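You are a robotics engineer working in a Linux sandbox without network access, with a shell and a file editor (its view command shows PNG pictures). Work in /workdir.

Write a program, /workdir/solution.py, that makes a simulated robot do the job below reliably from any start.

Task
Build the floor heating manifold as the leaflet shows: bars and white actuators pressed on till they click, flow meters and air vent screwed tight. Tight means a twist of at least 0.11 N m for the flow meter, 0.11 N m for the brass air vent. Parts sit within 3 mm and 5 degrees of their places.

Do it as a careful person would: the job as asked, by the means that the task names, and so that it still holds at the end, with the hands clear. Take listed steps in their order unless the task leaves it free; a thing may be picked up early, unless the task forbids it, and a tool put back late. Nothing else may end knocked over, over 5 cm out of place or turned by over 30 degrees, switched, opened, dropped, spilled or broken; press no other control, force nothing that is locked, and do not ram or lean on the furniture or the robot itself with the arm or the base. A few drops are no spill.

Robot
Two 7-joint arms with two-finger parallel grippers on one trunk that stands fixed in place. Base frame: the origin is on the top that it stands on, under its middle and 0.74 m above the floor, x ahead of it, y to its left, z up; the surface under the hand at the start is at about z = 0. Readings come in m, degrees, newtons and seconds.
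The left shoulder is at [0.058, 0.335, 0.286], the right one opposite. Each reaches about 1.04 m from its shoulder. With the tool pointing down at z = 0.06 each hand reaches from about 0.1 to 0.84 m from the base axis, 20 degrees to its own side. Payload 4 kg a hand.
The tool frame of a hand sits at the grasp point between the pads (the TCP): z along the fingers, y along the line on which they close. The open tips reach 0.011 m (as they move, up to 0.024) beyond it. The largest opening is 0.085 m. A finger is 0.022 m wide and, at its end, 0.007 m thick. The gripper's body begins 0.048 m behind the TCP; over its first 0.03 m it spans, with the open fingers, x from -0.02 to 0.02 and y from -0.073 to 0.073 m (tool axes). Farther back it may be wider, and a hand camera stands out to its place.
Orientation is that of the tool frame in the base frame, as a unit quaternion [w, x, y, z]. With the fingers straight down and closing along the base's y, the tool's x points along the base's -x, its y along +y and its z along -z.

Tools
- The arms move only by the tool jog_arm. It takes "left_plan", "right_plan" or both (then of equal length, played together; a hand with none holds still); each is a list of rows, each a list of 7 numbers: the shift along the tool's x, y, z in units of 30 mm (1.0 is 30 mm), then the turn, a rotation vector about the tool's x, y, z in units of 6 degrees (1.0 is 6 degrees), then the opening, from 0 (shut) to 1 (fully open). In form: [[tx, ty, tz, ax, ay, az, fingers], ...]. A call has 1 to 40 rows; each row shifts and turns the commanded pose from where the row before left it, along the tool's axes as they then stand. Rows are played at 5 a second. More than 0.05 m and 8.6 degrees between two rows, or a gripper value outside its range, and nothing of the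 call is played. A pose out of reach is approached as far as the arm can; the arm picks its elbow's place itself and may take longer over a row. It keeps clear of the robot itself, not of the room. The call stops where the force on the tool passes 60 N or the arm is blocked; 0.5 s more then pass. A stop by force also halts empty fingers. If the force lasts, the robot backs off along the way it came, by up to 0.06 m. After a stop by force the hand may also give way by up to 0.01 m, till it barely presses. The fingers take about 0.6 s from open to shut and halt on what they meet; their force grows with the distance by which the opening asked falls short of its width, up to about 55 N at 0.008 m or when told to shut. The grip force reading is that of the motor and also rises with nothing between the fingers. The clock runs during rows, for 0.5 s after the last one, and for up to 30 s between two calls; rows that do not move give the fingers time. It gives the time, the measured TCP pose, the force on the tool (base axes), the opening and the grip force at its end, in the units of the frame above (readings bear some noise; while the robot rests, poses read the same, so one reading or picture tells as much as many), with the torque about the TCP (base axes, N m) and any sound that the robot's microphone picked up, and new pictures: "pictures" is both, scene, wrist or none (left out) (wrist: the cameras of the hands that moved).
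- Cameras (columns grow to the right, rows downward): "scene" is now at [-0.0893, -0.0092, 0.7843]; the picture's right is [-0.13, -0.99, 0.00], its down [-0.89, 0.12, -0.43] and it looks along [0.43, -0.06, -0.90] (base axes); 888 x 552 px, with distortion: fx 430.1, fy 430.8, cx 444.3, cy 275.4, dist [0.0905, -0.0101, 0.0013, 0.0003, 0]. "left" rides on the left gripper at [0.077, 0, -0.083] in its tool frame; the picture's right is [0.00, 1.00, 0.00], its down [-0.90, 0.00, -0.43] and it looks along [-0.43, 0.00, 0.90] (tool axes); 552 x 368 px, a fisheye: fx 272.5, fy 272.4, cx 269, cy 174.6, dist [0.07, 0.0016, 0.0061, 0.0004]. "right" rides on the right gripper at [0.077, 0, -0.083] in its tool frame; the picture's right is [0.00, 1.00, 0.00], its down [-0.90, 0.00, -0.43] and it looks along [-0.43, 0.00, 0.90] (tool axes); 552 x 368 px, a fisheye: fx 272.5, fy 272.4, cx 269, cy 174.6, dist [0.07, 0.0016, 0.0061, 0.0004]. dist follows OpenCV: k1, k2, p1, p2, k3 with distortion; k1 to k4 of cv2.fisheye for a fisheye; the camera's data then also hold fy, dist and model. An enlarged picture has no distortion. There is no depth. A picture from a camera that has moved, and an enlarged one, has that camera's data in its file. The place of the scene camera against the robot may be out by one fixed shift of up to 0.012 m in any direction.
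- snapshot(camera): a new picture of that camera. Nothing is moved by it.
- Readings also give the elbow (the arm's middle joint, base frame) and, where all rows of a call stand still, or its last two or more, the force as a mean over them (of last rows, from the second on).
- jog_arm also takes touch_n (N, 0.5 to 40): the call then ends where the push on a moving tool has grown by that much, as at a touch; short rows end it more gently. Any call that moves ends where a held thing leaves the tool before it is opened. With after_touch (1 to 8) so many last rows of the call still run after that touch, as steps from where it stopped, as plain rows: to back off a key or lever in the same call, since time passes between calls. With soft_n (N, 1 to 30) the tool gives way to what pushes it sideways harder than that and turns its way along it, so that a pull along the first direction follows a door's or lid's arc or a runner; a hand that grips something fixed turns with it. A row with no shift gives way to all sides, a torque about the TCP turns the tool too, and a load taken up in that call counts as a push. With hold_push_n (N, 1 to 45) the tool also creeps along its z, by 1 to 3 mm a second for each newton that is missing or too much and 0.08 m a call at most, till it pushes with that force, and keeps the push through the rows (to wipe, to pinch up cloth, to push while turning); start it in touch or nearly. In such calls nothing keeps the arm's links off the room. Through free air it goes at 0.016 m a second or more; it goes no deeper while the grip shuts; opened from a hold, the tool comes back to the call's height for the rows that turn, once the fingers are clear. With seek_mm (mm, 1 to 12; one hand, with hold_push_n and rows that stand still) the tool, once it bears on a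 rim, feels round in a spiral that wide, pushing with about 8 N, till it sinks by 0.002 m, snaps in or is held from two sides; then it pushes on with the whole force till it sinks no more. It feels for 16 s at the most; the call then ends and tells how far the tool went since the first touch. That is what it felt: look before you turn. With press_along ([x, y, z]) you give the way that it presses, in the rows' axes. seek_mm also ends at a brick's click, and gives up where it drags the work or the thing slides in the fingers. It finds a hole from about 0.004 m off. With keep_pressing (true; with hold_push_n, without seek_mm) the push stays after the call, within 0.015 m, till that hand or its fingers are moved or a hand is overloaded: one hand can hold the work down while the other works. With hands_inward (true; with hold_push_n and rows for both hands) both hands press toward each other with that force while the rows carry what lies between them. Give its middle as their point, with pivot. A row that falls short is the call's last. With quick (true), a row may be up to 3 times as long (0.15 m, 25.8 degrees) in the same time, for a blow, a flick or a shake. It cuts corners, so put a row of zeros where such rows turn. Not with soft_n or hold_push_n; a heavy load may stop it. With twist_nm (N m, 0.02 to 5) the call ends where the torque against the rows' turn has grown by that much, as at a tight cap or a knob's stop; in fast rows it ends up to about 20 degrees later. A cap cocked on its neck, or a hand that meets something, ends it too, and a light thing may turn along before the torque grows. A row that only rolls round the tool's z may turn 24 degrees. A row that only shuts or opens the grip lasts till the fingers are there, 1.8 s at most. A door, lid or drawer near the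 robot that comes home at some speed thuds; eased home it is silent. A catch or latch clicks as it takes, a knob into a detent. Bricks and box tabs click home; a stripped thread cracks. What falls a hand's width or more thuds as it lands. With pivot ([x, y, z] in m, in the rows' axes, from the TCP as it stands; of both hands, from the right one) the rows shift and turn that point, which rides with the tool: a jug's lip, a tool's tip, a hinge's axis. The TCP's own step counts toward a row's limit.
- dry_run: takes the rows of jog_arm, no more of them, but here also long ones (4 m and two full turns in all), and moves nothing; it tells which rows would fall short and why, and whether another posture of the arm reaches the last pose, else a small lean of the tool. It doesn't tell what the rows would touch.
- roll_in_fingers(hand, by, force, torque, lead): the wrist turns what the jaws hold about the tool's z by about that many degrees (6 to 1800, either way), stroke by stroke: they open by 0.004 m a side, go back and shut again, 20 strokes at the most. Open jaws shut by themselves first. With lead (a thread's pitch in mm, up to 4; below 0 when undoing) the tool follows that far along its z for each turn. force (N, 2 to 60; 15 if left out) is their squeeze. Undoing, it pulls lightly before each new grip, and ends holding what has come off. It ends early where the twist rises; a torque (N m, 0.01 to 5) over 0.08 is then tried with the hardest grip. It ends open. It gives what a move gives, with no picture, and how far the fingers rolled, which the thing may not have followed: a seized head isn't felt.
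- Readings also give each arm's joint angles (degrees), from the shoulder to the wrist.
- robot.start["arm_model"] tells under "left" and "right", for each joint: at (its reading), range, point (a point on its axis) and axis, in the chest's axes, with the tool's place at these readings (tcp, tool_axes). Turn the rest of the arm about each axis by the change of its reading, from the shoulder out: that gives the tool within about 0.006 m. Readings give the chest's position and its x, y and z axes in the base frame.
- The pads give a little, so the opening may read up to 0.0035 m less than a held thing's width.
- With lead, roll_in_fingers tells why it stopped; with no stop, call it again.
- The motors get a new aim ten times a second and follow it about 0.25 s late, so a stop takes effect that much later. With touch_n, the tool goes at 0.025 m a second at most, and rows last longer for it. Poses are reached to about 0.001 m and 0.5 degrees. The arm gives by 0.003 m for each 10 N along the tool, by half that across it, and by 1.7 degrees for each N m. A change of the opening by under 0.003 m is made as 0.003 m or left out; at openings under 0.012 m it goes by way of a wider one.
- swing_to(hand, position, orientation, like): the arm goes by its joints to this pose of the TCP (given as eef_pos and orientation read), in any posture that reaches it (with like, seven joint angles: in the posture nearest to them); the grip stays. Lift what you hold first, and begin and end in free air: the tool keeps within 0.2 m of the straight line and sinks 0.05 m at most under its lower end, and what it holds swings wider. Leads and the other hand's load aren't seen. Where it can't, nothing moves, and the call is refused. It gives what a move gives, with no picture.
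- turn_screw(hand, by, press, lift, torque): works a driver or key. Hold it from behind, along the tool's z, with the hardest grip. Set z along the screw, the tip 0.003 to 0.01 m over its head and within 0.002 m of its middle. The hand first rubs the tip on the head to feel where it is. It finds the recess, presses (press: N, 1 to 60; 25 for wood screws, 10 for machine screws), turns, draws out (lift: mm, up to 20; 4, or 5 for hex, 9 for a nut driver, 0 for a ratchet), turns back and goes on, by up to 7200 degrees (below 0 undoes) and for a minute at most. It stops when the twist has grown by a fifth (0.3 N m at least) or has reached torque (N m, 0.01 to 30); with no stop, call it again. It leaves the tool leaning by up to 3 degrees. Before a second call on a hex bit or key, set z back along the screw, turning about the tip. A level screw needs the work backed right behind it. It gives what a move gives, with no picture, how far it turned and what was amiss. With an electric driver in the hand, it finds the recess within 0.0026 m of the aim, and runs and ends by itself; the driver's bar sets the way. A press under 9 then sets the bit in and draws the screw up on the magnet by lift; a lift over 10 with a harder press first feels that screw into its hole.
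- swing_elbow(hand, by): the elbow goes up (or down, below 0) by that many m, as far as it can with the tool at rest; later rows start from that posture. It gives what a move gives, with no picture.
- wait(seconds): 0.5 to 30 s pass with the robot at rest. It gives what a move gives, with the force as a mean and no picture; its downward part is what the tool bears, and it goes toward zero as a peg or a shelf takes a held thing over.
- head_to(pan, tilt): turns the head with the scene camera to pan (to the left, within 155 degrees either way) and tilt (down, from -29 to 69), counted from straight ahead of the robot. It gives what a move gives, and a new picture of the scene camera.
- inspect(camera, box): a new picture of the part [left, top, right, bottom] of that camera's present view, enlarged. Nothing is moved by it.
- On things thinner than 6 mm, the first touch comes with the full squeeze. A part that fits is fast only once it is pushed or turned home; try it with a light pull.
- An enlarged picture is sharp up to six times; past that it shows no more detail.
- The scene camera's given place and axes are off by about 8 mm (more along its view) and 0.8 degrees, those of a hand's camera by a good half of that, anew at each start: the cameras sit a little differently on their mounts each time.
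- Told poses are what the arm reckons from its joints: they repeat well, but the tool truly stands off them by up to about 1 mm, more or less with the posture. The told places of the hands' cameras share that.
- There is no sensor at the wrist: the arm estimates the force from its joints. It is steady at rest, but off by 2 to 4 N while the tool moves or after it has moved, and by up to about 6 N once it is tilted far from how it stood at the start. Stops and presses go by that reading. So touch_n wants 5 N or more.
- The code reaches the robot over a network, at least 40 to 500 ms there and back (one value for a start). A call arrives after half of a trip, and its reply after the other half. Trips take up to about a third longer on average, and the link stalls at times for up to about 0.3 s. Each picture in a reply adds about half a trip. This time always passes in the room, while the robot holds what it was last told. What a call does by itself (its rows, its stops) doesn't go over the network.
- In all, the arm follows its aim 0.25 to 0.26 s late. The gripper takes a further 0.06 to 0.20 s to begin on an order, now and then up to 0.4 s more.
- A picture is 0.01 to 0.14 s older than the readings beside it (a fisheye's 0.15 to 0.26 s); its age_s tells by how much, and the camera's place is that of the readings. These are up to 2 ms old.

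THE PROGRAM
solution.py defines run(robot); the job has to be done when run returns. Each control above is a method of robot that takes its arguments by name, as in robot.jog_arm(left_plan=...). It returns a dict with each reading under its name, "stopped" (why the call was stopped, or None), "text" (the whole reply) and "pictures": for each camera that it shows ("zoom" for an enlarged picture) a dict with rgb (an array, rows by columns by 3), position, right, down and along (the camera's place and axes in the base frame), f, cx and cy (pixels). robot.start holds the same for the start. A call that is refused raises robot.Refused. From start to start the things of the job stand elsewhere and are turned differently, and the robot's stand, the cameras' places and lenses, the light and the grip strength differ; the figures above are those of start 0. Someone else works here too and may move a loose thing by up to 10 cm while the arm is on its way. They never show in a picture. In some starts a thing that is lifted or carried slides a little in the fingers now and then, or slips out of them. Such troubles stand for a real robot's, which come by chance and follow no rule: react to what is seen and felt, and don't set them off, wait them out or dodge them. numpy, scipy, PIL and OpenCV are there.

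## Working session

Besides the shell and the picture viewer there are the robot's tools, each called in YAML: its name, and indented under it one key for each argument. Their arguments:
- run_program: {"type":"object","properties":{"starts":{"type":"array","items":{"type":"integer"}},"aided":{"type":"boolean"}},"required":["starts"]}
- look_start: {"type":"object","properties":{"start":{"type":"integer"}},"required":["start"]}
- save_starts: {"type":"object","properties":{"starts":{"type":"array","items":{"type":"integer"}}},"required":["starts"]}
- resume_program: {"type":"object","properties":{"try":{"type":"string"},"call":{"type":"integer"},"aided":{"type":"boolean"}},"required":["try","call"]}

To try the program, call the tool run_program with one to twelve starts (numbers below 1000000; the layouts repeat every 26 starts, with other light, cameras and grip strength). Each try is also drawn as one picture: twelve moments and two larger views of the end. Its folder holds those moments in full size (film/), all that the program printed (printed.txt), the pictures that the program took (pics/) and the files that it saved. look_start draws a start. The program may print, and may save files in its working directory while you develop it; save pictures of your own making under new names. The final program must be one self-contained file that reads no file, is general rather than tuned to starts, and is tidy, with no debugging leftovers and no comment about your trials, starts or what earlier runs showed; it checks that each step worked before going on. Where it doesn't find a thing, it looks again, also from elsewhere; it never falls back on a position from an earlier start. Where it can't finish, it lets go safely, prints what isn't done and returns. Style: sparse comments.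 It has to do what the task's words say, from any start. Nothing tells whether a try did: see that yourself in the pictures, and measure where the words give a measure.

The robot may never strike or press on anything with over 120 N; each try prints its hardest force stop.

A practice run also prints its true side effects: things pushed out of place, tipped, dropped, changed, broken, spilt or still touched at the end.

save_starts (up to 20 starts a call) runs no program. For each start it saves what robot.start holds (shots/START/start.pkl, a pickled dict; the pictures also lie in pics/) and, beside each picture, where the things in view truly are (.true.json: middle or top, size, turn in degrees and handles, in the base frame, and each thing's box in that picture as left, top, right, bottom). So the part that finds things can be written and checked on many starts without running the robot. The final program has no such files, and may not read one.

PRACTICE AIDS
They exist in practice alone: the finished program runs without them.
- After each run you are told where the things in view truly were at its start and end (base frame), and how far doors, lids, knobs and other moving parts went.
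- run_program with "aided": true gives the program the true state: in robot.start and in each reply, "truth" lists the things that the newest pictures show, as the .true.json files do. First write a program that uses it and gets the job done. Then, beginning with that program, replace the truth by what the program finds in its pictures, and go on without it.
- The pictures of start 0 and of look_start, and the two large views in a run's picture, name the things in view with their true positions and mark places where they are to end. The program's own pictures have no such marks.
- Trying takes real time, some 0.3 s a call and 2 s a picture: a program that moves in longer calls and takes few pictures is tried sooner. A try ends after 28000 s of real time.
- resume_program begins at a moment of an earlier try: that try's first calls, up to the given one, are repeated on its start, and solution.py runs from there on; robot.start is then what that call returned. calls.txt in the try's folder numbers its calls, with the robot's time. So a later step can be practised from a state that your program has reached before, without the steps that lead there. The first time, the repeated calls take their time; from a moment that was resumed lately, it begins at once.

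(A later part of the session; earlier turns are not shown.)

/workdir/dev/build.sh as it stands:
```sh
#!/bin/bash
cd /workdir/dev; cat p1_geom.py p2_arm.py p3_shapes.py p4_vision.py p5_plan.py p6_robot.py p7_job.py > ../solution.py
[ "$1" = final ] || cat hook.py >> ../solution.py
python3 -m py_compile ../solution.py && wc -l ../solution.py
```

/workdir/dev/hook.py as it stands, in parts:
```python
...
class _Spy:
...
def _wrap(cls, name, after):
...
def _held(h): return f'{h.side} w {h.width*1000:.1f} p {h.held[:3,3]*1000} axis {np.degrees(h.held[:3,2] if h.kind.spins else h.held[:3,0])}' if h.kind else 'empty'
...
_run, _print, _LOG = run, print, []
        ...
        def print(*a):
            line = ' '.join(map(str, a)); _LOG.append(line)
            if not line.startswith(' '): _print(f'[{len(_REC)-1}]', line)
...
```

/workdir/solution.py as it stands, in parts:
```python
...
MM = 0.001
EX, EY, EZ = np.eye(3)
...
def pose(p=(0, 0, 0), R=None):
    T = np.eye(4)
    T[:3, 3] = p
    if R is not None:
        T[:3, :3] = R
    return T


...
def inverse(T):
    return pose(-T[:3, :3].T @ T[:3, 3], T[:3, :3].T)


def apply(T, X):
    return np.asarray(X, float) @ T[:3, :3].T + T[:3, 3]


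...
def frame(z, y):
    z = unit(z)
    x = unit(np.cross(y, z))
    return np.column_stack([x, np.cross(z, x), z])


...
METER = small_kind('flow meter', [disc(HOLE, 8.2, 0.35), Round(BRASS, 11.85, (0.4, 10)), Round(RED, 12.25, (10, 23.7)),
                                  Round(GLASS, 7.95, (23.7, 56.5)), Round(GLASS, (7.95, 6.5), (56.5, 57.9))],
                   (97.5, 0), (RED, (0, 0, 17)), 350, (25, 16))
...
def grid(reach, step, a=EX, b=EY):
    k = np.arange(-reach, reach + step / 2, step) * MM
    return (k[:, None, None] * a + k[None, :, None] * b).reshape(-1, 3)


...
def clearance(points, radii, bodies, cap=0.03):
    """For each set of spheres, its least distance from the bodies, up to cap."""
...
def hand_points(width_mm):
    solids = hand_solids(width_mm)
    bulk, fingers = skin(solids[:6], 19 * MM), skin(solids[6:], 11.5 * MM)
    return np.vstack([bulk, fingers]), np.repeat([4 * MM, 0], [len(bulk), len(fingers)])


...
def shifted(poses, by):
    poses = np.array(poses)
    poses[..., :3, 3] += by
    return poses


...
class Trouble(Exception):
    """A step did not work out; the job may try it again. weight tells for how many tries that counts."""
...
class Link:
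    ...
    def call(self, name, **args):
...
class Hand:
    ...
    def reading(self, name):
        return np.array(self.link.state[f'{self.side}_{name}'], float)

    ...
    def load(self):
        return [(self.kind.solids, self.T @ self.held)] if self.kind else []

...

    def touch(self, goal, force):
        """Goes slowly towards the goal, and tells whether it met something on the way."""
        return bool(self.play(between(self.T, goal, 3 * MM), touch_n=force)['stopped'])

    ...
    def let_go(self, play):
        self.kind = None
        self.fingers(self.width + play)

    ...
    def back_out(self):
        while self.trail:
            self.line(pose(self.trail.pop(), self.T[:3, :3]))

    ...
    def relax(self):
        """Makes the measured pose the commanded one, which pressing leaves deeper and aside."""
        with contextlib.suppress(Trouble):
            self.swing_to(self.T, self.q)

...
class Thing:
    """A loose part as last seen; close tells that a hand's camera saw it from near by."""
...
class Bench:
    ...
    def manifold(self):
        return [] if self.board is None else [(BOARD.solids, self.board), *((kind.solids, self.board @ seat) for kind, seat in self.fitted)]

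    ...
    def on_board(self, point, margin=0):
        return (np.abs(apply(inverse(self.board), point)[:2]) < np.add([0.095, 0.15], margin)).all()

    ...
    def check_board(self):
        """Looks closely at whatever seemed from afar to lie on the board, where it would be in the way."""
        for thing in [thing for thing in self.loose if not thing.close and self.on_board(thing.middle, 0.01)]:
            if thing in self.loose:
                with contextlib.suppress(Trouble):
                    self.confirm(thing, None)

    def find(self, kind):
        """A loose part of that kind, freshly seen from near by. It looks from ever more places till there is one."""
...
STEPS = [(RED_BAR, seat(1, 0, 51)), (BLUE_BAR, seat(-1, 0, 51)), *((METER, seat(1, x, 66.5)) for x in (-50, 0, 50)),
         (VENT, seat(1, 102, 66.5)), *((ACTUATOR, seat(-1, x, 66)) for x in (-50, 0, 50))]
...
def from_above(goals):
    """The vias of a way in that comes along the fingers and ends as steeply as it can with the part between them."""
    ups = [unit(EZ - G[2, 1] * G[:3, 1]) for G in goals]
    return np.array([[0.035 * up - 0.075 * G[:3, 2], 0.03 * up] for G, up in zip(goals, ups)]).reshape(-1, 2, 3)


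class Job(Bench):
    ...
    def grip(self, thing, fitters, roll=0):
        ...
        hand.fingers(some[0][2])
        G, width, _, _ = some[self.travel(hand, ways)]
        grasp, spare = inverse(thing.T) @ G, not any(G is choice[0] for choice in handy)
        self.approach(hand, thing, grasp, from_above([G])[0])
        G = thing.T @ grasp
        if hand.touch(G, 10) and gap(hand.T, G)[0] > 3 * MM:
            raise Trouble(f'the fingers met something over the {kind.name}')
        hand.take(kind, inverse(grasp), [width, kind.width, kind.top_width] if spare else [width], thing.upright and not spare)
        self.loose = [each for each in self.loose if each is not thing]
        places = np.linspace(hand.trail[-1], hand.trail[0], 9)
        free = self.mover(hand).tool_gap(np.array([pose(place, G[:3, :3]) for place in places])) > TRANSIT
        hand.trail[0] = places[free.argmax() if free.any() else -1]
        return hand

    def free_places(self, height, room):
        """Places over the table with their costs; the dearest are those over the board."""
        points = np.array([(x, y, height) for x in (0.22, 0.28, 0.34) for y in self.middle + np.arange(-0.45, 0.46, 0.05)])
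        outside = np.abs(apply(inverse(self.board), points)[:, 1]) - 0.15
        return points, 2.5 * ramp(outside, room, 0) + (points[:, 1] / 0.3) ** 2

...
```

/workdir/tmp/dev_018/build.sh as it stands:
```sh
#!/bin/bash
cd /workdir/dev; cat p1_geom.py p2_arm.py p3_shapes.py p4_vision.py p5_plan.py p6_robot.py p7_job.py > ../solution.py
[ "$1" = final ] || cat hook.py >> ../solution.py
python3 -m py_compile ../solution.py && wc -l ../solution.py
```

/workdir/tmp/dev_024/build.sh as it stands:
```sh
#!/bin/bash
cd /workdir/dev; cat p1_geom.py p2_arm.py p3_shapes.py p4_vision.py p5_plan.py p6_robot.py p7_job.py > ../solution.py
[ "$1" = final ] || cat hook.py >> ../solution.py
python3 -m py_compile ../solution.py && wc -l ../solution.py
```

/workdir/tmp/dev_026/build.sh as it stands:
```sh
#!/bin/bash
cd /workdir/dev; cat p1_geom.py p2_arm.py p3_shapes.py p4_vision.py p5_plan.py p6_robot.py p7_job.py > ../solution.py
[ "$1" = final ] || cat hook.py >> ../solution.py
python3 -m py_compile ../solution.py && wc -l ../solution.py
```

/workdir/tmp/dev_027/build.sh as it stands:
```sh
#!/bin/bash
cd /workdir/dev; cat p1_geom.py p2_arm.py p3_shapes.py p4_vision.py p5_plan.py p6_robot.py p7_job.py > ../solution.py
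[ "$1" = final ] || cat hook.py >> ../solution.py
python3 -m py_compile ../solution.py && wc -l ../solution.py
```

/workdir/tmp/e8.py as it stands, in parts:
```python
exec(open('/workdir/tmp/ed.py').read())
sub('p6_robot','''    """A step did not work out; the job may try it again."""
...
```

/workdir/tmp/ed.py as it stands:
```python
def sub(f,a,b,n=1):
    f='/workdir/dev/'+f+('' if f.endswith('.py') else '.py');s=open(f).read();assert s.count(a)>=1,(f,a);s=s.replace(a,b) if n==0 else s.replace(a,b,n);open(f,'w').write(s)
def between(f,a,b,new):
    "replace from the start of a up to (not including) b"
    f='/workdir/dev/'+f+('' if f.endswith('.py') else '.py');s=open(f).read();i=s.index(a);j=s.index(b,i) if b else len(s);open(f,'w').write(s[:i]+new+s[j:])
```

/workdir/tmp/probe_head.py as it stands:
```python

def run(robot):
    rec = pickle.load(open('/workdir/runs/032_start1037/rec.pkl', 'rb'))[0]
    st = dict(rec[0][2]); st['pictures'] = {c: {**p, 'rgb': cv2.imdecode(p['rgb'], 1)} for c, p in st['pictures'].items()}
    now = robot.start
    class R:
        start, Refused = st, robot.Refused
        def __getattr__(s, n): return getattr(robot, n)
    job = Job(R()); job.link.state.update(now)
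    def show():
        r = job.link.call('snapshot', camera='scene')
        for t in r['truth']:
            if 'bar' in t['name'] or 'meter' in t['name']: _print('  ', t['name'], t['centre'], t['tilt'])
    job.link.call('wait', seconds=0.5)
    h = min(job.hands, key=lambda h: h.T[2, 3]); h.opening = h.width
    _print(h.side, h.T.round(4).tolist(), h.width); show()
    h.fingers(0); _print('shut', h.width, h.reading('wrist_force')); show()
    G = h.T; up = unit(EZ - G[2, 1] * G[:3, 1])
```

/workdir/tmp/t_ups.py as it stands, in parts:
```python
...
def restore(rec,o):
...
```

```bash
cd /workdir; cat > tmp/e9.py <<'EOF'
exec(open('/workdir/tmp/ed.py').read())
sub('p6_robot','''    def touch(self, goal, force):
''','''    def touch(self, goal, force, step=3 * MM):
''')
sub('p6_robot','between(self.T, goal, 3 * MM), touch_n=force','between(self.T, goal, step), touch_n=force')
sub('p7_job','''        self.loose = [each for each in self.loose if each is not thing]
        places''','''        if thing in self.loose:
            self.loose.remove(thing)
            if self.on_board(thing.middle, 0.01):
                self.lift_out(hand)
        places''')
sub('p7_job','''    def free_places(self''','''    def lift_out(self, hand):
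        """Moves a part that was gripped on the board out from under the bars, and lifts it gently. If it catches, it is let go."""
        start, shifts = hand.T, grid(12, 2)
        points = apply(start, np.vstack([hand_points(round(hand.width / MM))[0][::2], apply(hand.held, hand.kind.skin)]))
        rises = np.vstack([np.linspace(start[:3, 3], hand.trail[-1], 4)[1:], *hand.trail]) - start[:3, 3]
        gaps = clearance(np.vstack(points + rises[:, None]) + shifts[:, None], 0, self.manifold(), 8 * MM)
        hand.touch(shifted(start, shifts[np.argmax(gaps - 0.1 * np.linalg.norm(shifts, axis=1))] + MM * EZ), 8, 1.5 * MM)
        hand.trail = [place + (hand.T - start)[:3, 3] for place in hand.trail]
        if hand.touch(pose(hand.trail[-1], start[:3, :3]), 9, 1.5 * MM):
            thing = Thing(hand.kind, hand.T @ hand.held, 0, False)
            self.loose.append(thing)
            hand.let_go(5 * MM)
            raise Trouble(f'the {thing.kind.name} is caught')

    def free_places(self''')
EOF
python3 tmp/e9.py; cat >> dev/hook.py <<'EOF'
_wrap(Job, 'lift_out', lambda s, r, h: f'{_held(h)} at {h.T[:3,3]*1000} F {h.reading("wrist_force")}')
EOF
dev/build.sh; cat tmp/probe_head.py >> solution.py; cat >> solution.py <<'EOF'
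    V = pickle.load(open('/workdir/runs/032_start1037/rec.pkl', 'rb'))[1]
    job.board, job.leaflet, job.fitted = V[-1]['board'], V[-1]['leaflet'], STEPS[:4]
    T = pose([0.226, -0.159, 0.024], frame(np.array([-0.2, -0.97, -0.14]), EZ)) @ pose(-METER.middle)
    h.kind, h.held, h.grip = METER, inverse(G) @ T, h.width
    h.trail = [G[:3, 3] + v for v in from_above([G])[0]]
    p0 = h.play
    def play(*a, **k):
        r = p0(*a, **k); _print((h.T - G)[:3, 3] * 1000, h.reading('wrist_force'), round(h.width * 1000, 1), r.get('heard'), r['stopped']); return r
    h.play = play
    try: job.lift_out(h)
    except Trouble as e: _print(e)
    h.back_out()
    show()
EOF
```

```text
2153 ../solution.py
```

resume_program:
  try: "031_start1037"
  call: 375
  aided: true

```text
start 1037: the program ran to its end; ended at 1045 s after 10 calls; force stops 0; side effects: none; picture: runs/035_start1037/film.png
truly, at the start (base frame, m): red manifold bar middle [0.418, 0.185, 0.018], turned 25.0 degrees; blue manifold bar middle [0.4, -0.586, 0.018], turned 165.0 degrees; flow meter middle [0.129, 0.172, 0.012], turned 36.0 degrees; valve actuator middle [0.319, -0.383, 0.02], turned -21.0 degrees; flow meter middle [0.338, 0.009, 0.012], turned 63.0 degrees; valve actuator middle [0.169, -0.371, 0.02], turned -115.0 degrees; flow meter middle [0.183, 0.068, 0.011], turned -158.0 degrees; valve actuator middle [0.063, -0.483, 0.02], turned 33.0 degrees; brass air vent middle [0.205, 0.123, 0.015], turned 133.0 degrees; manifold leaflet middle [0.528, -0.218, 0.133], turned -93.0 degrees
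truly, at the end (base frame, m): red manifold bar middle [0.292, -0.171, 0.052], turned -90.0 degrees; blue manifold bar middle [0.198, -0.171, 0.052], turned -90.0 degrees; flow meter middle [0.292, -0.175, 0.095], turned -86.0 degrees; valve actuator middle [0.319, -0.383, 0.02], turned -21.0 degrees; flow meter middle [0.223, -0.174, 0.023], turned -7.0 degrees; valve actuator middle [0.169, -0.371, 0.02], turned -115.0 degrees; flow meter middle [0.292, -0.125, 0.095], turned -73.0 degrees; valve actuator middle [0.063, -0.483, 0.02], turned 33.0 degrees; brass air vent middle [0.165, 0.178, 0.015], turned -49.0 degrees; manifold leaflet middle [0.528, -0.218, 0.133], turned -93.0 degrees
left [[0.9912, 0.0799, -0.1057, 0.2356], [0.0797, -0.9968, -0.0062, -0.1558], [-0.1058, -0.0022, -0.9944, 0.038], [0.0, 0.0, 0.0, 1.0]] 0.0771
   red manifold bar [0.292, -0.171, 0.052] 0
   blue manifold bar [0.198, -0.171, 0.052] 0
   flow meter [0.292, -0.175, 0.095] 0
   flow meter [0.226, -0.159, 0.024] 98
   flow meter [0.292, -0.125, 0.095] 0
shut 0.0243 [6.  2.3 3.3]
   red manifold bar [0.292, -0.171, 0.052] 0
   blue manifold bar [0.198, -0.171, 0.052] 0
   flow meter [0.292, -0.175, 0.095] 0
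   flow meter [0.221, -0.173, 0.024] 93
   flow meter [0.292, -0.125, 0.095] 0
[ 0.5  0.2 -0.1] [-0.3  0.3  3.3] 24.3 None None
[2.7 0.7 9. ] [ 2.5  0.8 -3.1] 24.3 None stopped in row 10 (left hand): the force on the tool changed by as much as was asked; the commanded pose now lies on the row's line, as far along as the tool got
[ 1.2 -0.1  8.8] [ 0.4 -0.3  0.2] 29.6 None None
  [-1] lift_out FAILED the flow meter is caught
the flow meter is caught
[-0.2  0.7 30.6] [ 0.4  0.1 -1.4] 29.6 None None
[  8.1   1.8 108.7] [-0.4  0.7 -0.2] 29.6 None None
   red manifold bar [0.292, -0.171, 0.052] 0
   blue manifold bar [0.198, -0.171, 0.052] 0
   flow meter [0.292, -0.175, 0.095] 0
   flow meter [0.223, -0.174, 0.023] 98
   flow meter [0.292, -0.125, 0.095] 0
```

```bash
cd /workdir; cat > tmp/t_lift.py <<'EOF'
exec(open('/workdir/tmp/t_ups.py').read().split("if __name__")[0])
rec,V=load('032_start1037');o=V[max(V)];j,v=restore(rec,o);j.fitted=STEPS[:4]
G=np.array([[0.9912, 0.0799, -0.1057, 0.2356], [0.0797, -0.9968, -0.0062, -0.1558], [-0.1058, -0.0022, -0.9944, 0.038], [0.0, 0.0, 0.0, 1.0]])
T = pose([0.226, -0.159, 0.024], frame(np.array([-0.2, -0.97, -0.14]), EZ)) @ pose(-METER.middle)
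trail=[G[:3, 3] + v for v in from_above([G])[0]]
rises = np.vstack([np.linspace(G[:3, 3], trail[-1], 4)[1:], *trail]) - G[:3, 3]
H=apply(G,hand_points(24)[0]);P=apply(T,METER.skin)
for x in range(-2,20,2):
    s=np.array([x*MM,0,0]);print(x,clearance(H+rises[:,None]+s,0,j.manifold())*1000,clearance(P+rises[:,None]+s,0,j.manifold())*1000)
EOF
dev/build.sh; python3 tmp/t_lift.py; sed -n 140,236p dev/p3_shapes.py | cut -c1-150 | head -75
```

```text
2153 ../solution.py
-2 [ 1.8  5.7  6.  30.   6. ] [ 1.  -1.5 -2.  30.  -2. ]
0 [ 3.8  7.6  8.  30.   8. ] [ 2.6 -0.  -0.  30.  -0. ]
2 [ 5.7  9.5 10.  28.3 10. ] [ 4.5  2.   2.  30.   2. ]
4 [ 7.7 11.4 12.  26.4 12. ] [ 6.4  4.   4.  30.   4. ]
6 [ 9.7 13.  14.  24.5 14. ] [ 8.4  6.   6.  29.3  6. ]
8 [10.3 11.  13.  22.5 13. ] [10.3  8.   8.  27.4  8. ]
10 [ 8.7  9.1 11.  20.5 11. ] [10.3 10.  10.  25.5 10. ]
12 [ 6.7  7.2  9.1 18.5  9.1] [10.3 12.  12.  23.7 12. ]
14 [ 4.7  5.3  7.1 16.5  7.1] [10.3 14.  14.  21.8 14. ]
16 [ 2.7  3.4  5.1 14.5  5.1] [10.3 16.  16.  20.  16. ]
18 [ 0.7  1.7  3.2 12.5  3.2] [10.3 15.2 15.2 18.2 15.2]
    return P[keep], across[keep], colour[1:, keep]


class Kind:
    """A sort of thing: its solids, the ways it can rest on a flat top, and where its telling colours sit."""

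    def __init__(self, name, solids, rests, spots, area, step, widths=(0, 0), spins=False):
        self.name, self.solids, self.upturned, self.area, self.spins = name, solids, solids, area, spins
        self.step, self.width, self.top_width = np.array([step, *widths]) * MM
        self.skin = skin(solids, max(self.step, 6 * MM))
        self.middle = (self.skin.min(0) + self.skin.max(0)) / 2
        self.size = np.linalg.norm(self.skin - self.middle, axis=1).max()
        self.spots = [(colour, np.array(at) * MM) for colour, at in spots]
        self.rests = [pose(-EZ * apply(T, skin(solids, 4 * MM))[:, 2].min()) @ T for T in rests]

    def looks(self, T):
        """Its solids, in the colours that they show at this pose under light from above."""
        return self.upturned if T[2, 2] < -0.93 else self.solids


def board_solids():
    solids = [Box(WOOD, (-95, 95), (-150, 150), (0, 12))]
    for y in (-79, 79):
        solids.append(Box(STEEL, (-88, 88), (y - 7, y + 7), (12, 15)))
    for x, colour in ((47, RED), (-47, BLUE)):
        for y in (-50, 0, 50):
            solids += [Round(BRASS, 14, (12, 30), (x, y, 0)), Round(HOLE, 11.25, (30, 30.05), (x, y, 0))]
        for y in ((-86.3, -71.7), (71.7, 86.3)):
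            solids += [Box(colour, (x - 20.3, x + 20.3), y, (15, 33)), Box(colour, (x - 20.3, x - 16), y, (33, 54)),
                       Box(colour, (x + 16, x + 20.3), y, (33, 54))]
    return solids


def bar_kind(name, colour, tops):
    span = (-89, 119)
    solids = [Box(STEEL, span, (-15, 15), (-12, 12)), Box(STEEL, span, (-12, 12), (-15, 15)), *tops,
              *(Round(STEEL, 3, span, (0, y, z), 'x') for y in (-12, 12) for z in (-12, 12)),
              *(Round(BRASS, 10.5, (-29, -15), (x, 0, 0)) for x in (-50, 0, 50)),
              Round(BRASS, 12, (-129, -89), axis='x'), Round(colour, 5.3, (-20, 20), (-109, 0, 26), 'y')]
    rests = [turned(EX, 80), turned(EX, -80), np.eye(4)]
    return Kind(name, solids, rests, [(colour, (-109, 0, 26))], 350, 5, (30, 30))


def small_kind(name, solids, tilts, spot, area, widths):
    return Kind(name, solids, [turned(EY, tilt) for tilt in tilts], [spot], area, 2.5, widths, spins=True)


LEAN = turned(EY, 28)
BOARD = Kind('board', board_solids(), [np.eye(4)], [(BLUE, (-47, y, 38)) for y in (-79, 79)], 800, 6)
LEAFLET = Kind('leaflet', [Box(WHITE, (0, 2), (-210, 210), (3, 300), LEAN), Box(WOOD, (-0.2, 0), (-195, -56), (22, 112), LEAN)],
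               [np.eye(4)], [(WOOD, apply(LEAN, [0, y, 67])) for y in (-170, -125, -80)], 2800, 10)
RED_BAR = bar_kind('red bar', RED, [Round(BRASS, 7.6 if x < 100 else 8, (15, 22.4), (x, 0, 0)) for x in (-50, 0, 50, 102)])
BLUE_BAR = bar_kind('blue bar', BLUE, [Round(GREY, 12, (15, 23), (x, 0, 0)) for x in (-50, 0, 50)])
METER = small_kind('flow meter', [disc(HOLE, 8.2, 0.35), Round(BRASS, 11.85, (0.4, 10)), Round(RED, 12.25, (10, 23.7)),
                                  Round(GLASS, 7.95, (23.7, 56.5)), Round(GLASS, (7.95, 6.5), (56.5, 57.9))],
                   (97.5, 0), (RED, (0, 0, 17)), 350, (25, 16))
VENT = small_kind('air vent', [disc(BRASS, 8.2, 0.3), disc(BRASS + SHADE, 11.35, 0.37), Round(BRASS, 11.35, (0.4, 10.1)),
                               Round(BRASS + SHADE, (11.35, 14.4), (10.1, 14)), Round(BRASS, 14.4, (14, 40.9)),
                               Round(BRASS + SHADE, 15.25, (40.9, 45.8)), disc(BRASS, 15.25, 45.82), Round(DARK, 4.85, (45.8, 54.7))],
                  (88, 0), (BRASS, (0, 0, 25)), 1100, (28.8, 30.8))
ACTUATOR = small_kind('actuator', [disc(DARK, 12.3, 0.3), disc(DARK + SHADE, 18, 0.37), Round(DARK, 18, (0.4, 12.6)),
                                   Round(GREY, (18, 20), (12.6, 14.6)), Round(WHITE, 20, (14.6, 44.1)),
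                                   Round(WHITE + SHADE, (20, 16.1), (44.1, 48.1)), Round(BLUE, 10, (48.1, 52)), disc(BLUE + SHADE, 10, 52.02)],
                      (90, 0, 146, 180), (WHITE, (0, 0, 30)), 1200, (40, 40))
ACTUATOR.upturned = [disc(HOLE, 12.3, 0.3), disc(GREY, 18, 0.37), Round(DARK, 18, (0.4, 12.6)), Round(WHITE, (18, 20), (12.6, 14.6)),
                     Round(GLASS, 20, (14.6, 44.1)), Round(GLASS, (20, 16.1), (44.1, 48.1))]
PARTS = (RED_BAR, BLUE_BAR, METER, VENT, ACTUATOR)


def tips(width):
    """How far the finger tips reach beyond the TCP at this opening."""
    return np.sqrt(0.05715 ** 2 - (width / 2 - 0.0049) ** 2) - 0.03205


@functools.lru_cache(None)
```

```bash
cd /workdir; cat >> tmp/t_lift.py <<'EOF'
shifts=grid(12,2);points=np.vstack([H[::2],P])
gaps = clearance(np.vstack(points + rises[:, None]) + shifts[:, None], 0, j.manifold(), 8 * MM)
print(shifts[np.argmax(gaps - 0.1 * np.linalg.norm(shifts, axis=1))]*1000, gaps.max())
EOF
python3 tmp/t_lift.py | tail -1; cat runs/035_start1037/calls.txt | tail -12; grep -n "^def between" -A6 solution.py
```

```text
[8. 0. 0.] 0.008
374 1029.3 s inspect
375 1032.3 s jog_arm
376 1033.6 s wait
377 1033.8 s snapshot
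378 1035.6 s jog_arm
379 1035.8 s snapshot
380 1038.2 s jog_arm
381 1040.8 s jog_arm
382 1042.3 s jog_arm
383 1043.4 s jog_arm
384 1044.9 s jog_arm
385 1045.1 s snapshot
1127:def between(A, B, step, degrees=7):
1128-    """Evenly spaced poses from A (left out) to B."""
1129-    distance, swing = gap(A, B)
1130-    n = int(max(distance / step, swing / degrees)) + 1
1131-    spin = rotvec(A[:3, :3].T @ B[:3, :3])
1132-    return [pose(A[:3, 3] + u * (B[:3, 3] - A[:3, 3]), A[:3, :3] @ rotation(u * spin)) for u in np.arange(1, n + 1) / n]
1133-
```

```bash
cd /workdir; dev/build.sh; cat tmp/probe_head.py >> solution.py; cat >> solution.py <<'EOF'
    for k in range(6):
        r = h.play(between(h.T, shifted(h.T, 0.003 * EX), 0.0015), touch_n=8); _print(k, (h.T - G)[:3, 3] * 1000, h.reading('wrist_force'), h.reading('ft_torque') * 10, round(h.width * 1000, 1), r.get('heard'), r['stopped'])
    _print(r['text'][-500:])
    job.link.call('snapshot', camera='left')
    show()
    for k in range(6):
        r = h.play(between(h.T, shifted(h.T, 0.006 * up), 0.0015), touch_n=8); _print(k, (h.T - G)[:3, 3] * 1000, h.reading('wrist_force'), h.reading('ft_torque') * 10, round(h.width * 1000, 1), r.get('heard'), r['stopped'])
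    show()
EOF
```

```text
2153 ../solution.py
```

resume_program:
  try: "031_start1037"
  call: 375
  aided: true

```text
start 1037: the program ran to its end; ended at 1055 s after 19 calls; force stops 0; side effects: mf meter1 is still touched; picture: runs/036_start1037/film.png
truly, at the start (base frame, m): red manifold bar middle [0.418, 0.185, 0.018], turned 25.0 degrees; blue manifold bar middle [0.4, -0.586, 0.018], turned 165.0 degrees; flow meter middle [0.129, 0.172, 0.012], turned 36.0 degrees; valve actuator middle [0.319, -0.383, 0.02], turned -21.0 degrees; flow meter middle [0.338, 0.009, 0.012], turned 63.0 degrees; valve actuator middle [0.169, -0.371, 0.02], turned -115.0 degrees; flow meter middle [0.183, 0.068, 0.011], turned -158.0 degrees; valve actuator middle [0.063, -0.483, 0.02], turned 33.0 degrees; brass air vent middle [0.205, 0.123, 0.015], turned 133.0 degrees; manifold leaflet middle [0.528, -0.218, 0.133], turned -93.0 degrees
truly, at the end (base frame, m): red manifold bar middle [0.292, -0.171, 0.052], turned -90.0 degrees; blue manifold bar middle [0.198, -0.171, 0.052], turned -90.0 degrees; flow meter middle [0.292, -0.175, 0.095], turned -86.0 degrees; valve actuator middle [0.319, -0.383, 0.02], turned -21.0 degrees; flow meter middle [0.236, -0.171, 0.058], turned -32.0 degrees; valve actuator middle [0.169, -0.371, 0.02], turned -115.0 degrees; flow meter middle [0.292, -0.125, 0.095], turned -73.0 degrees; valve actuator middle [0.063, -0.483, 0.02], turned 33.0 degrees; brass air vent middle [0.165, 0.178, 0.015], turned -49.0 degrees; manifold leaflet middle [0.528, -0.218, 0.133], turned -93.0 degrees
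left [[0.9912, 0.0799, -0.1057, 0.2356], [0.0797, -0.9968, -0.0062, -0.1558], [-0.1058, -0.0022, -0.9944, 0.038], [0.0, 0.0, 0.0, 1.0]] 0.0771
   red manifold bar [0.292, -0.171, 0.052] 0
   blue manifold bar [0.198, -0.171, 0.052] 0
   flow meter [0.292, -0.175, 0.095] 0
   flow meter [0.226, -0.159, 0.024] 98
   flow meter [0.292, -0.125, 0.095] 0
shut 0.0325 [10.8 -1.8  1.3]
   red manifold bar [0.292, -0.171, 0.052] 0
   blue manifold bar [0.198, -0.171, 0.052] 0
   flow meter [0.292, -0.175, 0.095] 0
   flow meter [0.225, -0.173, 0.024] 98
   flow meter [0.292, -0.125, 0.095] 0
0 [ 0.2 -0.3 -0.2] [ 7.1 -1.3  1.8] [-2.2 -0.1  3. ] 32.5 None None
1 [ 0.4 -0.5 -0.3] [ 4.7 -1.1  2. ] [-2.3  0.8  2.1] 32.5 None None
2 [ 1.3  0.  -0.5] [ 1.9 -0.8  2.9] [-1.5  3.   1. ] 32.5 None None
3 [ 2.5  1.1 -0.4] [-0.3 -0.2  3.9] [-0.4  1.6 -0.8] 32.5 None None
4 [ 5.6  1.5 -0.5] [-1.  -0.4  3.8] [0.  0.1 0.4] 32.5 None None
5 [ 9.   1.6 -0.4] [-1.2 -0.7  3. ] [-0.9  1.1 -0.8] 32.5 None None
f_pos: [0.4008, -0.3213, 0.6604]
right_orientation: [0.001, 0.924, 0.0, 0.383]
right_wrist_force: [-3.8, 0.5, 0.5]
right_ft_torque: [-0.17, -0.17, 0.06]
right_grip_width: 0.0388
right_gripper_force: 0.1
right_joint angles: [3.1, -17.5, -0.2, 69.8, 2.3, 82.8, -2.6]
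right_elbow: [-0.066, -0.342, 0.6873]
left joints allow a turn about the tool's z of: [290.0, -150.0]
chest position: [0.0003, -0.0002, 0.2858]
chest axes: [[1.0, 0.0, 0.0], [0.0, 1.0, 0.0], [0.0, 0.0, 1.0]]
head pan, tilt: [0.0, 62.1]
   red manifold bar [0.292, -0.171, 0.052] 0
   blue manifold bar [0.198, -0.171, 0.052] 0
   flow meter [0.292, -0.175, 0.095] 0
   flow meter [0.233, -0.171, 0.023] 98
   flow meter [0.292, -0.125, 0.095] 0
0 [10.   1.9  3.4] [ 0.6 -0.2 -1.3] [ 1.5 -0.2  1.4] 32.5 None None
1 [9.9 1.8 9.3] [ 0.8  0.7 -1.1] [ 0.5  2.6 -1.1] 32.5 None None
2 [10.4  1.8 15.4] [ 0.6  0.8 -1.2] [-0.2  1.9  0.8] 32.5 None None
3 [10.2  1.9 21.8] [ 0.4  0.3 -1.1] [-0.7 -0.5  1.5] 32.5 None None
4 [11.1  2.2 27.4] [ 0.  -0.2 -0.8] [-0.4  0.4 -0.4] 32.5 None None
5 [11.   2.1 33.7] [ 0.2  0.9 -1. ] [-1.1 -0.3  1.2] 32.5 None None
   red manifold bar [0.292, -0.171, 0.052] 0
   blue manifold bar [0.198, -0.171, 0.052] 0
   flow meter [0.292, -0.175, 0.095] 0
   flow meter [0.236, -0.171, 0.058] 98
   flow meter [0.292, -0.125, 0.095] 0
```

```bash
cd /workdir; cat > tmp/e10.py <<'EOF'
exec(open('/workdir/tmp/ed.py').read())
sub('p7_job','self.lift_out(hand)','self.lift_out(hand, thing)')
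between('p7_job','    def lift_out(self','    def free_places(self','''    def lift_out(self, hand, thing):
        """Moves a part that was gripped on the board out from under the bars, and lifts it gently. If it catches, it is let go."""
        hand.relax()
        start, shifts, (far, near) = hand.T, grid(12, 2), from_above([hand.T])[0]
        points = np.vstack([apply(start, hand_points(round(hand.width / MM))[0][::2]), apply(thing.T, thing.kind.skin)])
        swept = np.vstack([points + rise for rise in (near / 3, near * 2 / 3, near, far)])
        merits = clearance(swept + shifts[:, None], 0, self.manifold(), 8 * MM) - 0.1 * np.linalg.norm(shifts, axis=1)
        hand.touch(shifted(start, shifts[merits.argmax()] + MM * EZ), 8, 1.5 * MM)
        hand.trail = [hand.T[:3, 3] + far, hand.T[:3, 3] + near]
        if hand.touch(shifted(hand.T, near), 10, 1.5 * MM):
            thing.close = False
            self.loose.append(thing)
            hand.let_go(5 * MM)
            raise Trouble(f'the {thing.kind.name} is caught')

''')
EOF
python3 tmp/e10.py; sed -i "s/_wrap(Job, 'lift_out', lambda s, r, h:/_wrap(Job, 'lift_out', lambda s, r, h, t:/" dev/hook.py
dev/build.sh; cat tmp/probe_head.py >> solution.py; cat >> solution.py <<'EOF'
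    V = pickle.load(open('/workdir/runs/032_start1037/rec.pkl', 'rb'))[1]
    job.board, job.leaflet, job.fitted = V[-1]['board'], V[-1]['leaflet'], STEPS[:4]
    T = pose([0.226, -0.159, 0.024], frame(np.array([-0.2, -0.97, -0.14]), EZ)) @ pose(-METER.middle)
    h.kind, h.held, h.grip = METER, inverse(G) @ T, h.width
    h.trail = [G[:3, 3] + v for v in from_above([G])[0]]
    _print(G[:3, 3] * 1000)
    p0 = h.play
    def play(*a, **k):
        r = p0(*a, **k); _print((h.T - G)[:3, 3] * 1000, h.reading('wrist_force'), round(h.width * 1000, 1), r.get('heard'), r['stopped']); return r
    h.play = play
    try: job.lift_out(h, Thing(METER, T, 1, True))
    except Trouble as e: _print(e)
    h.back_out()
    show()
EOF
```

```text
2154 ../solution.py
```

resume_program:
  try: "031_start1037"
  call: 375
  aided: true

```text
start 1037: the program ran to its end; ended at 1049 s after 13 calls; force stops 0; side effects: mf meter1 is still touched; picture: runs/037_start1037/film.png
truly, at the start (base frame, m): red manifold bar middle [0.418, 0.185, 0.018], turned 25.0 degrees; blue manifold bar middle [0.4, -0.586, 0.018], turned 165.0 degrees; flow meter middle [0.129, 0.172, 0.012], turned 36.0 degrees; valve actuator middle [0.319, -0.383, 0.02], turned -21.0 degrees; flow meter middle [0.338, 0.009, 0.012], turned 63.0 degrees; valve actuator middle [0.169, -0.371, 0.02], turned -115.0 degrees; flow meter middle [0.183, 0.068, 0.011], turned -158.0 degrees; valve actuator middle [0.063, -0.483, 0.02], turned 33.0 degrees; brass air vent middle [0.205, 0.123, 0.015], turned 133.0 degrees; manifold leaflet middle [0.528, -0.218, 0.133], turned -93.0 degrees
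truly, at the end (base frame, m): red manifold bar middle [0.292, -0.171, 0.052], turned -90.0 degrees; blue manifold bar middle [0.198, -0.171, 0.052], turned -90.0 degrees; flow meter middle [0.292, -0.175, 0.095], turned -86.0 degrees; valve actuator middle [0.319, -0.383, 0.02], turned -21.0 degrees; flow meter middle [0.238, -0.171, 0.133], turned -29.0 degrees; valve actuator middle [0.169, -0.371, 0.02], turned -115.0 degrees; flow meter middle [0.292, -0.125, 0.095], turned -73.0 degrees; valve actuator middle [0.063, -0.483, 0.02], turned 33.0 degrees; brass air vent middle [0.165, 0.178, 0.015], turned -49.0 degrees; manifold leaflet middle [0.528, -0.218, 0.133], turned -93.0 degrees
left [[0.9912, 0.0799, -0.1057, 0.2356], [0.0797, -0.9968, -0.0062, -0.1558], [-0.1058, -0.0022, -0.9944, 0.038], [0.0, 0.0, 0.0, 1.0]] 0.0771
   red manifold bar [0.292, -0.171, 0.052] 0
   blue manifold bar [0.198, -0.171, 0.052] 0
   flow meter [0.292, -0.175, 0.095] 0
   flow meter [0.226, -0.159, 0.024] 98
   flow meter [0.292, -0.125, 0.095] 0
shut 0.0325 [10.7 -1.5  1.4]
   red manifold bar [0.292, -0.171, 0.052] 0
   blue manifold bar [0.198, -0.171, 0.052] 0
   flow meter [0.292, -0.175, 0.095] 0
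   flow meter [0.225, -0.173, 0.024] 98
   flow meter [0.292, -0.125, 0.095] 0
[ 243.6 -158.1   40.6]
[6.4 0.5 0.8] [-0.9 -0.6 -0.3] 32.5 None None
[ 8.5 -0.6 31.8] [ 2.9  0.8 -2.9] 32.5 None None
  [-1] 1044s cpu 0.5 lift_out left w 32.5 p [ -7.8 -28.5  13. ] axis [-16.3  54.   10. ] at [ 252.1 -158.7   72.4] F [ 2.9  0.8 -2.9]
[ 8.2 -0.3 31.8] [ 5.1 -1.4 -3.1] 32.5 None None
[ 8.1  0.  31.9] [ 6.5 -2.7 -1.7] 32.5 None None
[ 8.1  0.4 31.8] [ 8.5 -4.3 -0.7] 32.5 None None
[  7.    4.7 106.3] [-0.2  0.9 -1.4] 32.5 None None
[ 12.3   2.4 110.7] [ 0.3  0.4 -0.9] 32.5 None None
   red manifold bar [0.292, -0.171, 0.052] 0
   blue manifold bar [0.198, -0.171, 0.052] 0
   flow meter [0.292, -0.175, 0.095] 0
   flow meter [0.238, -0.171, 0.133] 102
   flow meter [0.292, -0.125, 0.095] 0
```

```bash
cd /workdir; cat dev/build.sh; wc -l dev/p*.py; grep -n "def lift_out" -A48 dev/p7_job.py
```

```text
#!/bin/bash
cd /workdir/dev; cat p1_geom.py p2_arm.py p3_shapes.py p4_vision.py p5_plan.py p6_robot.py p7_job.py > ../solution.py
[ "$1" = final ] || cat hook.py >> ../solution.py
python3 -m py_compile ../solution.py && wc -l ../solution.py
    72 dev/p1_geom.py
    94 dev/p2_arm.py
   236 dev/p3_shapes.py
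   326 dev/p4_vision.py
   360 dev/p5_plan.py
   187 dev/p6_robot.py
   772 dev/p7_job.py
  2047 total
455:    def lift_out(self, hand, thing):
456-        """Moves a part that was gripped on the board out from under the bars, and lifts it gently. If it catches, it is let go."""
457-        hand.relax()
458-        start, shifts, (far, near) = hand.T, grid(12, 2), from_above([hand.T])[0]
459-        points = np.vstack([apply(start, hand_points(round(hand.width / MM))[0][::2]), apply(thing.T, thing.kind.skin)])
460-        swept = np.vstack([points + rise for rise in (near / 3, near * 2 / 3, near, far)])
461-        merits = clearance(swept + shifts[:, None], 0, self.manifold(), 8 * MM) - 0.1 * np.linalg.norm(shifts, axis=1)
462-        hand.touch(shifted(start, shifts[merits.argmax()] + MM * EZ), 8, 1.5 * MM)
463-        hand.trail = [hand.T[:3, 3] + far, hand.T[:3, 3] + near]
464-        if hand.touch(shifted(hand.T, near), 10, 1.5 * MM):
465-            thing.close = False
466-            self.loose.append(thing)
467-            hand.let_go(5 * MM)
468-            raise Trouble(f'the {thing.kind.name} is caught')
469-
470-    def free_places(self, height, room):
471-        """Places over the table with their costs; the dearest are those over the board."""
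472-        points = np.array([(x, y, height) for x in (0.22, 0.28, 0.34) for y in self.middle + np.arange(-0.45, 0.46, 0.05)])
473-        outside = np.abs(apply(inverse(self.board), points)[:, 1]) - 0.15
474-        return points, 2.5 * ramp(outside, room, 0) + (points[:, 1] / 0.3) ** 2
475-
476-    def offers(self, giver, B, cost, opening):
477-        """Postures in which the giver can hold the part out to the other hand, whose tool is to come to B, with costs."""
478-        taker = self.other(giver)
479-        places = [(point, extra + (z - 0.11) / 0.04 + np.linalg.norm(point - giver.T[:3, 3]))
480-                  for z in (0.11, 0.14, 0.2, 0.26) for point, extra in zip(*self.free_places(z, 0.06))]
481-        poses, costs = map(np.array, zip(*sorted(meetings(B, taker.sign, places), key=lambda item: item[1])[:500]))
482-        index, Q, totals = self.mover(giver, beside=self.aside(giver)).ways_in(poses, costs + cost, -0.07 * poses[:, None, :3, 2], most=160)
483-        totals += giver.effort(Q)
484-        best = list({index[k]: k for k in np.argsort(-totals)}.values())
485-        poses, Q, goals = poses[index[best]], Q[best], poses[index[best]] @ B
486-        ways = self.ranked(taker, self.mover(taker, opening, beside=[]).ways_in(goals, totals[best], -0.09 * goals[:, None, :3, 2]))
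487-        found = {}
488-        for total, k, goal in ways[:150:2]:
489-            if k not in found and len(found) < 8:
490-                q = giver.arm.track(Q[[k]], poses[k], 12)[0][0]
491-                mover = self.mover(taker, opening, beside=[*giver.bodies(q), (giver.kind.solids, poses[k] @ giver.held)])
492-                if mover.gap(np.array([goal]))[0] > TRANSIT and mover.first_route(taker.home, [(0, 0, goal)], detours=0):
493-                    found[k] = total, 0, q
494-        return list(found.values())
495-
496-    def hand_over(self, giver):
497-        """Passes the part to the other hand, which takes it from its top; gives that hand, or None if it cannot be done."""
498-        taker, kind = self.other(giver), giver.kind
499-        opening = kind.top_width + 16 * MM
500-        offers = [offer for B, cost in takings(kind, giver.held)[:2] for offer in self.offers(giver, B, cost, opening)]
501-        if not offers:
502-            return None
503-        self.park(taker)
```

```bash
cd /workdir; cat dev/p6_robot.py
```

```text
# ---------------------------------------------------------------- the robot

class Trouble(Exception):
    """A step did not work out; the job may try it again. weight tells for how many tries that counts."""

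    weight = 1


class Missing(Trouble):
    weight = 3


class Dropped(Trouble):
    def __init__(self, kind, place):
        super().__init__(f'the {kind.name} slipped out of the fingers')
        self.kind, self.place = kind, place


class Link:
    """Passes calls to the robot, keeps its latest readings, and listens for parts that click home or pop out again."""

    def __init__(self, robot):
        self.robot, self.state, self.clicked, self.clicks = robot, dict(robot.start), False, 0

    def call(self, name, **args):
        try:
            reply = getattr(self.robot, name)(**args)
        except self.robot.Refused as refusal:
            raise Trouble(f'{name} was refused: {refusal}') from None
        self.state.update(reply)
        heard = str(reply.get('heard'))
        self.clicked = 'snap' in heard or self.clicked and 'pop' not in heard
        self.clicks += ('snap' in heard) - ('pop' in heard)
        return reply


def between(A, B, step, degrees=7):
    """Evenly spaced poses from A (left out) to B."""
    distance, swing = gap(A, B)
    n = int(max(distance / step, swing / degrees)) + 1
    spin = rotvec(A[:3, :3].T @ B[:3, :3])
    return [pose(A[:3, 3] + u * (B[:3, 3] - A[:3, 3]), A[:3, :3] @ rotation(u * spin)) for u in np.arange(1, n + 1) / n]


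class Hand:
    """One arm with its gripper and its camera. kind and held tell what it holds and where, in the tool's frame;
    trail lists the places that lead back out of a tight spot."""

    def __init__(self, link, side):
        self.link, self.side, self.sign = link, side, 1 if side == 'left' else -1
        self.arm = Arm(link.state['arm_model'][side], pose(link.state['chest position']))
        self.lens = View(link.state['pictures'][side])
        self.mount, self.correction = inverse(self.T) @ self.lens.T, np.eye(4)
        self.kind, self.held, self.grip, self.from_top = None, None, 0, False
        self.opening, self.home, self.trail = 0.085, None, []

    def reading(self, name):
        return np.array(self.link.state[f'{self.side}_{name}'], float)

    @property
    def T(self):
        return pose(self.reading('eef_pos'), Rotation.from_quat(np.roll(self.reading('orientation'), -1)).as_matrix())

    @property
    def q(self):
        return self.reading('joint angles')

    @property
    def width(self):
        return float(np.clip(self.reading('grip_width'), 0, 0.085))

    @property
    def ready(self):
        """Whether the part is held as it has to be for fitting."""
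        return self.from_top and self.held[2, 2] < -0.85

    def load(self):
        return [(self.kind.solids, self.T @ self.held)] if self.kind else []

    def bodies(self, q=None):
        return [arm_body(self.arm, self.q if q is None else q), hand_body(self.T if q is None else self.arm.fk(q), self.width)]

    def effort(self, Q):
        """The cost of going to these postures, which is higher with a load."""
        return np.abs(Q - self.q).max(1, initial=0) / (80 if self.kind else 300)

    def check_load(self):
        if self.kind and self.opening == 0 and self.width < min(self.grip - 3 * MM, self.kind.top_width - 4 * MM):
            kind, self.kind = self.kind, None
            raise Dropped(kind, apply(self.T @ self.held, kind.middle))

    def play(self, poses, **options):
        """Leads the tool through the poses, a row for each, and gives the last reply."""
        poses, reply = [self.T, *poses], {}
        steps = [inverse(A) @ B for A, B in zip(poses, poses[1:])]
        rows = [[*(S[:3, 3] / 0.03).round(6).tolist(), *(np.degrees(rotvec(S)) / 6).round(6).tolist(), self.opening / 0.085]
                for S in steps]
        while rows and not reply.get('stopped'):
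            reply, rows = self.link.call('jog_arm', **{f'{self.side}_plan': rows[:40]}, **options), rows[40:]
        self.check_load()
        return reply

    def line(self, goal, step=0.02):
        for _ in range(3):
            stopped = self.play(between(self.T, goal, step))['stopped']
            if stopped or gap(self.T, goal)[0] < 1.8 * MM:
                break
        if stopped or gap(self.T, goal)[0] > 5 * MM:
            raise Trouble(f'the {self.side} hand did not get through: {stopped or "out of reach"}')

    def touch(self, goal, force, step=3 * MM):
        """Goes slowly towards the goal, and tells whether it met something on the way."""
        return bool(self.play(between(self.T, goal, step), touch_n=force)['stopped'])

    def hold(self, force, **options):
        """Presses straight down with that force."""
        rows = [[0] * 6 + [self.opening / 0.085]] * 10
        return self.link.call('jog_arm', **{f'{self.side}_plan': rows}, hold_push_n=force, press_along=(-self.T[2, :3]).tolist(), **options)

    def fingers(self, opening):
        self.opening = float(np.clip(opening, 0, 0.085))
        self.play([self.T])

    def take(self, kind, held, widths, from_top):
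        self.fingers(0)
        if not min(widths) - 3 * MM < self.width < max(widths) + 4 * MM:
            raise Trouble(f'the fingers shut to {self.width / MM:.0f} mm on the {kind.name}')
        self.kind, self.held, self.grip, self.from_top = kind, held, self.width, from_top

    def let_go(self, play):
        self.kind = None
        self.fingers(self.width + play)

    def mark(self, by=0):
        self.trail.append(self.T[:3, 3] + by)

    def back_out(self):
        while self.trail:
            self.line(pose(self.trail.pop(), self.T[:3, :3]))

    def swing_to(self, T, q):
        orientation = np.roll(Rotation.from_matrix(T[:3, :3]).as_quat(), 1)
        return self.link.call('swing_to', hand=self.side, position=T[:3, 3].tolist(), orientation=orientation.tolist(), like=q.tolist())

    def relax(self):
        """Makes the measured pose the commanded one, which pressing leaves deeper and aside."""
        with contextlib.suppress(Trouble):
            self.swing_to(self.T, self.q)

    def swing(self, q, tries=2):
        """Goes to the posture along a straight line of joint angles."""
        for goal in np.linspace(self.q, q, int(np.abs(q - self.q).max() / 70) + 2)[1:]:
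            try:
                reply = self.swing_to(self.arm.fk(goal), goal)
            except Trouble:
                if not tries:
                    raise
                self.swing((self.q + goal) / 2, tries - 1)
                self.swing(goal, tries - 1)
                continue
            self.check_load()
            if reply['stopped']:
                raise Trouble(f'the {self.side} arm was stopped: {reply["stopped"]}')

    def creep(self, q):
        """Goes the same way slowly. Rows lead the tool, and a short swing after them sets the elbow right."""
        for goal in np.linspace(self.q, q, int(np.abs(q - self.q).max() / 20) + 2)[1:]:
            rows = len(between(self.T, self.arm.fk(goal), 8 * MM, 4))
            if stopped := self.play(self.arm.chain(np.linspace(self.q, goal, rows + 1)[1:])[2])['stopped']:
                self.fingers(self.opening)
                raise Trouble(f'the {self.side} arm was stopped: {stopped}')
            self.swing(goal)

    def picture(self, target=None, radius=0):
        """The whole view of the hand's camera, or the part round the target, enlarged; placed by the tool's reading."""
        if target is None:
            picture = self.link.call('snapshot', camera=self.side)['pictures'][self.side]
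        else:
            camera = self.T @ self.mount @ self.correction
            ring = frame(target - camera[:3, 3], camera[:3, 1])[:, :2].T * radius
            uv = self.lens.project(target + np.vstack([ring, -ring]), camera)
            side = int(np.clip(np.ptp(uv, axis=0).max(), 60, min(self.lens.shape)))
            corner = np.clip(uv.mean(0) - side / 2, 0, np.array(self.lens.shape[::-1]) - side).astype(int)
            picture = self.link.call('inspect', camera=self.side, box=[*corner.tolist(), *(corner + side).tolist()])['pictures']['zoom']
        return dict(picture, position=self.T[:3, 3] - frame(picture['along'], picture['down']) @ inverse(self.mount)[:3, 3])
```

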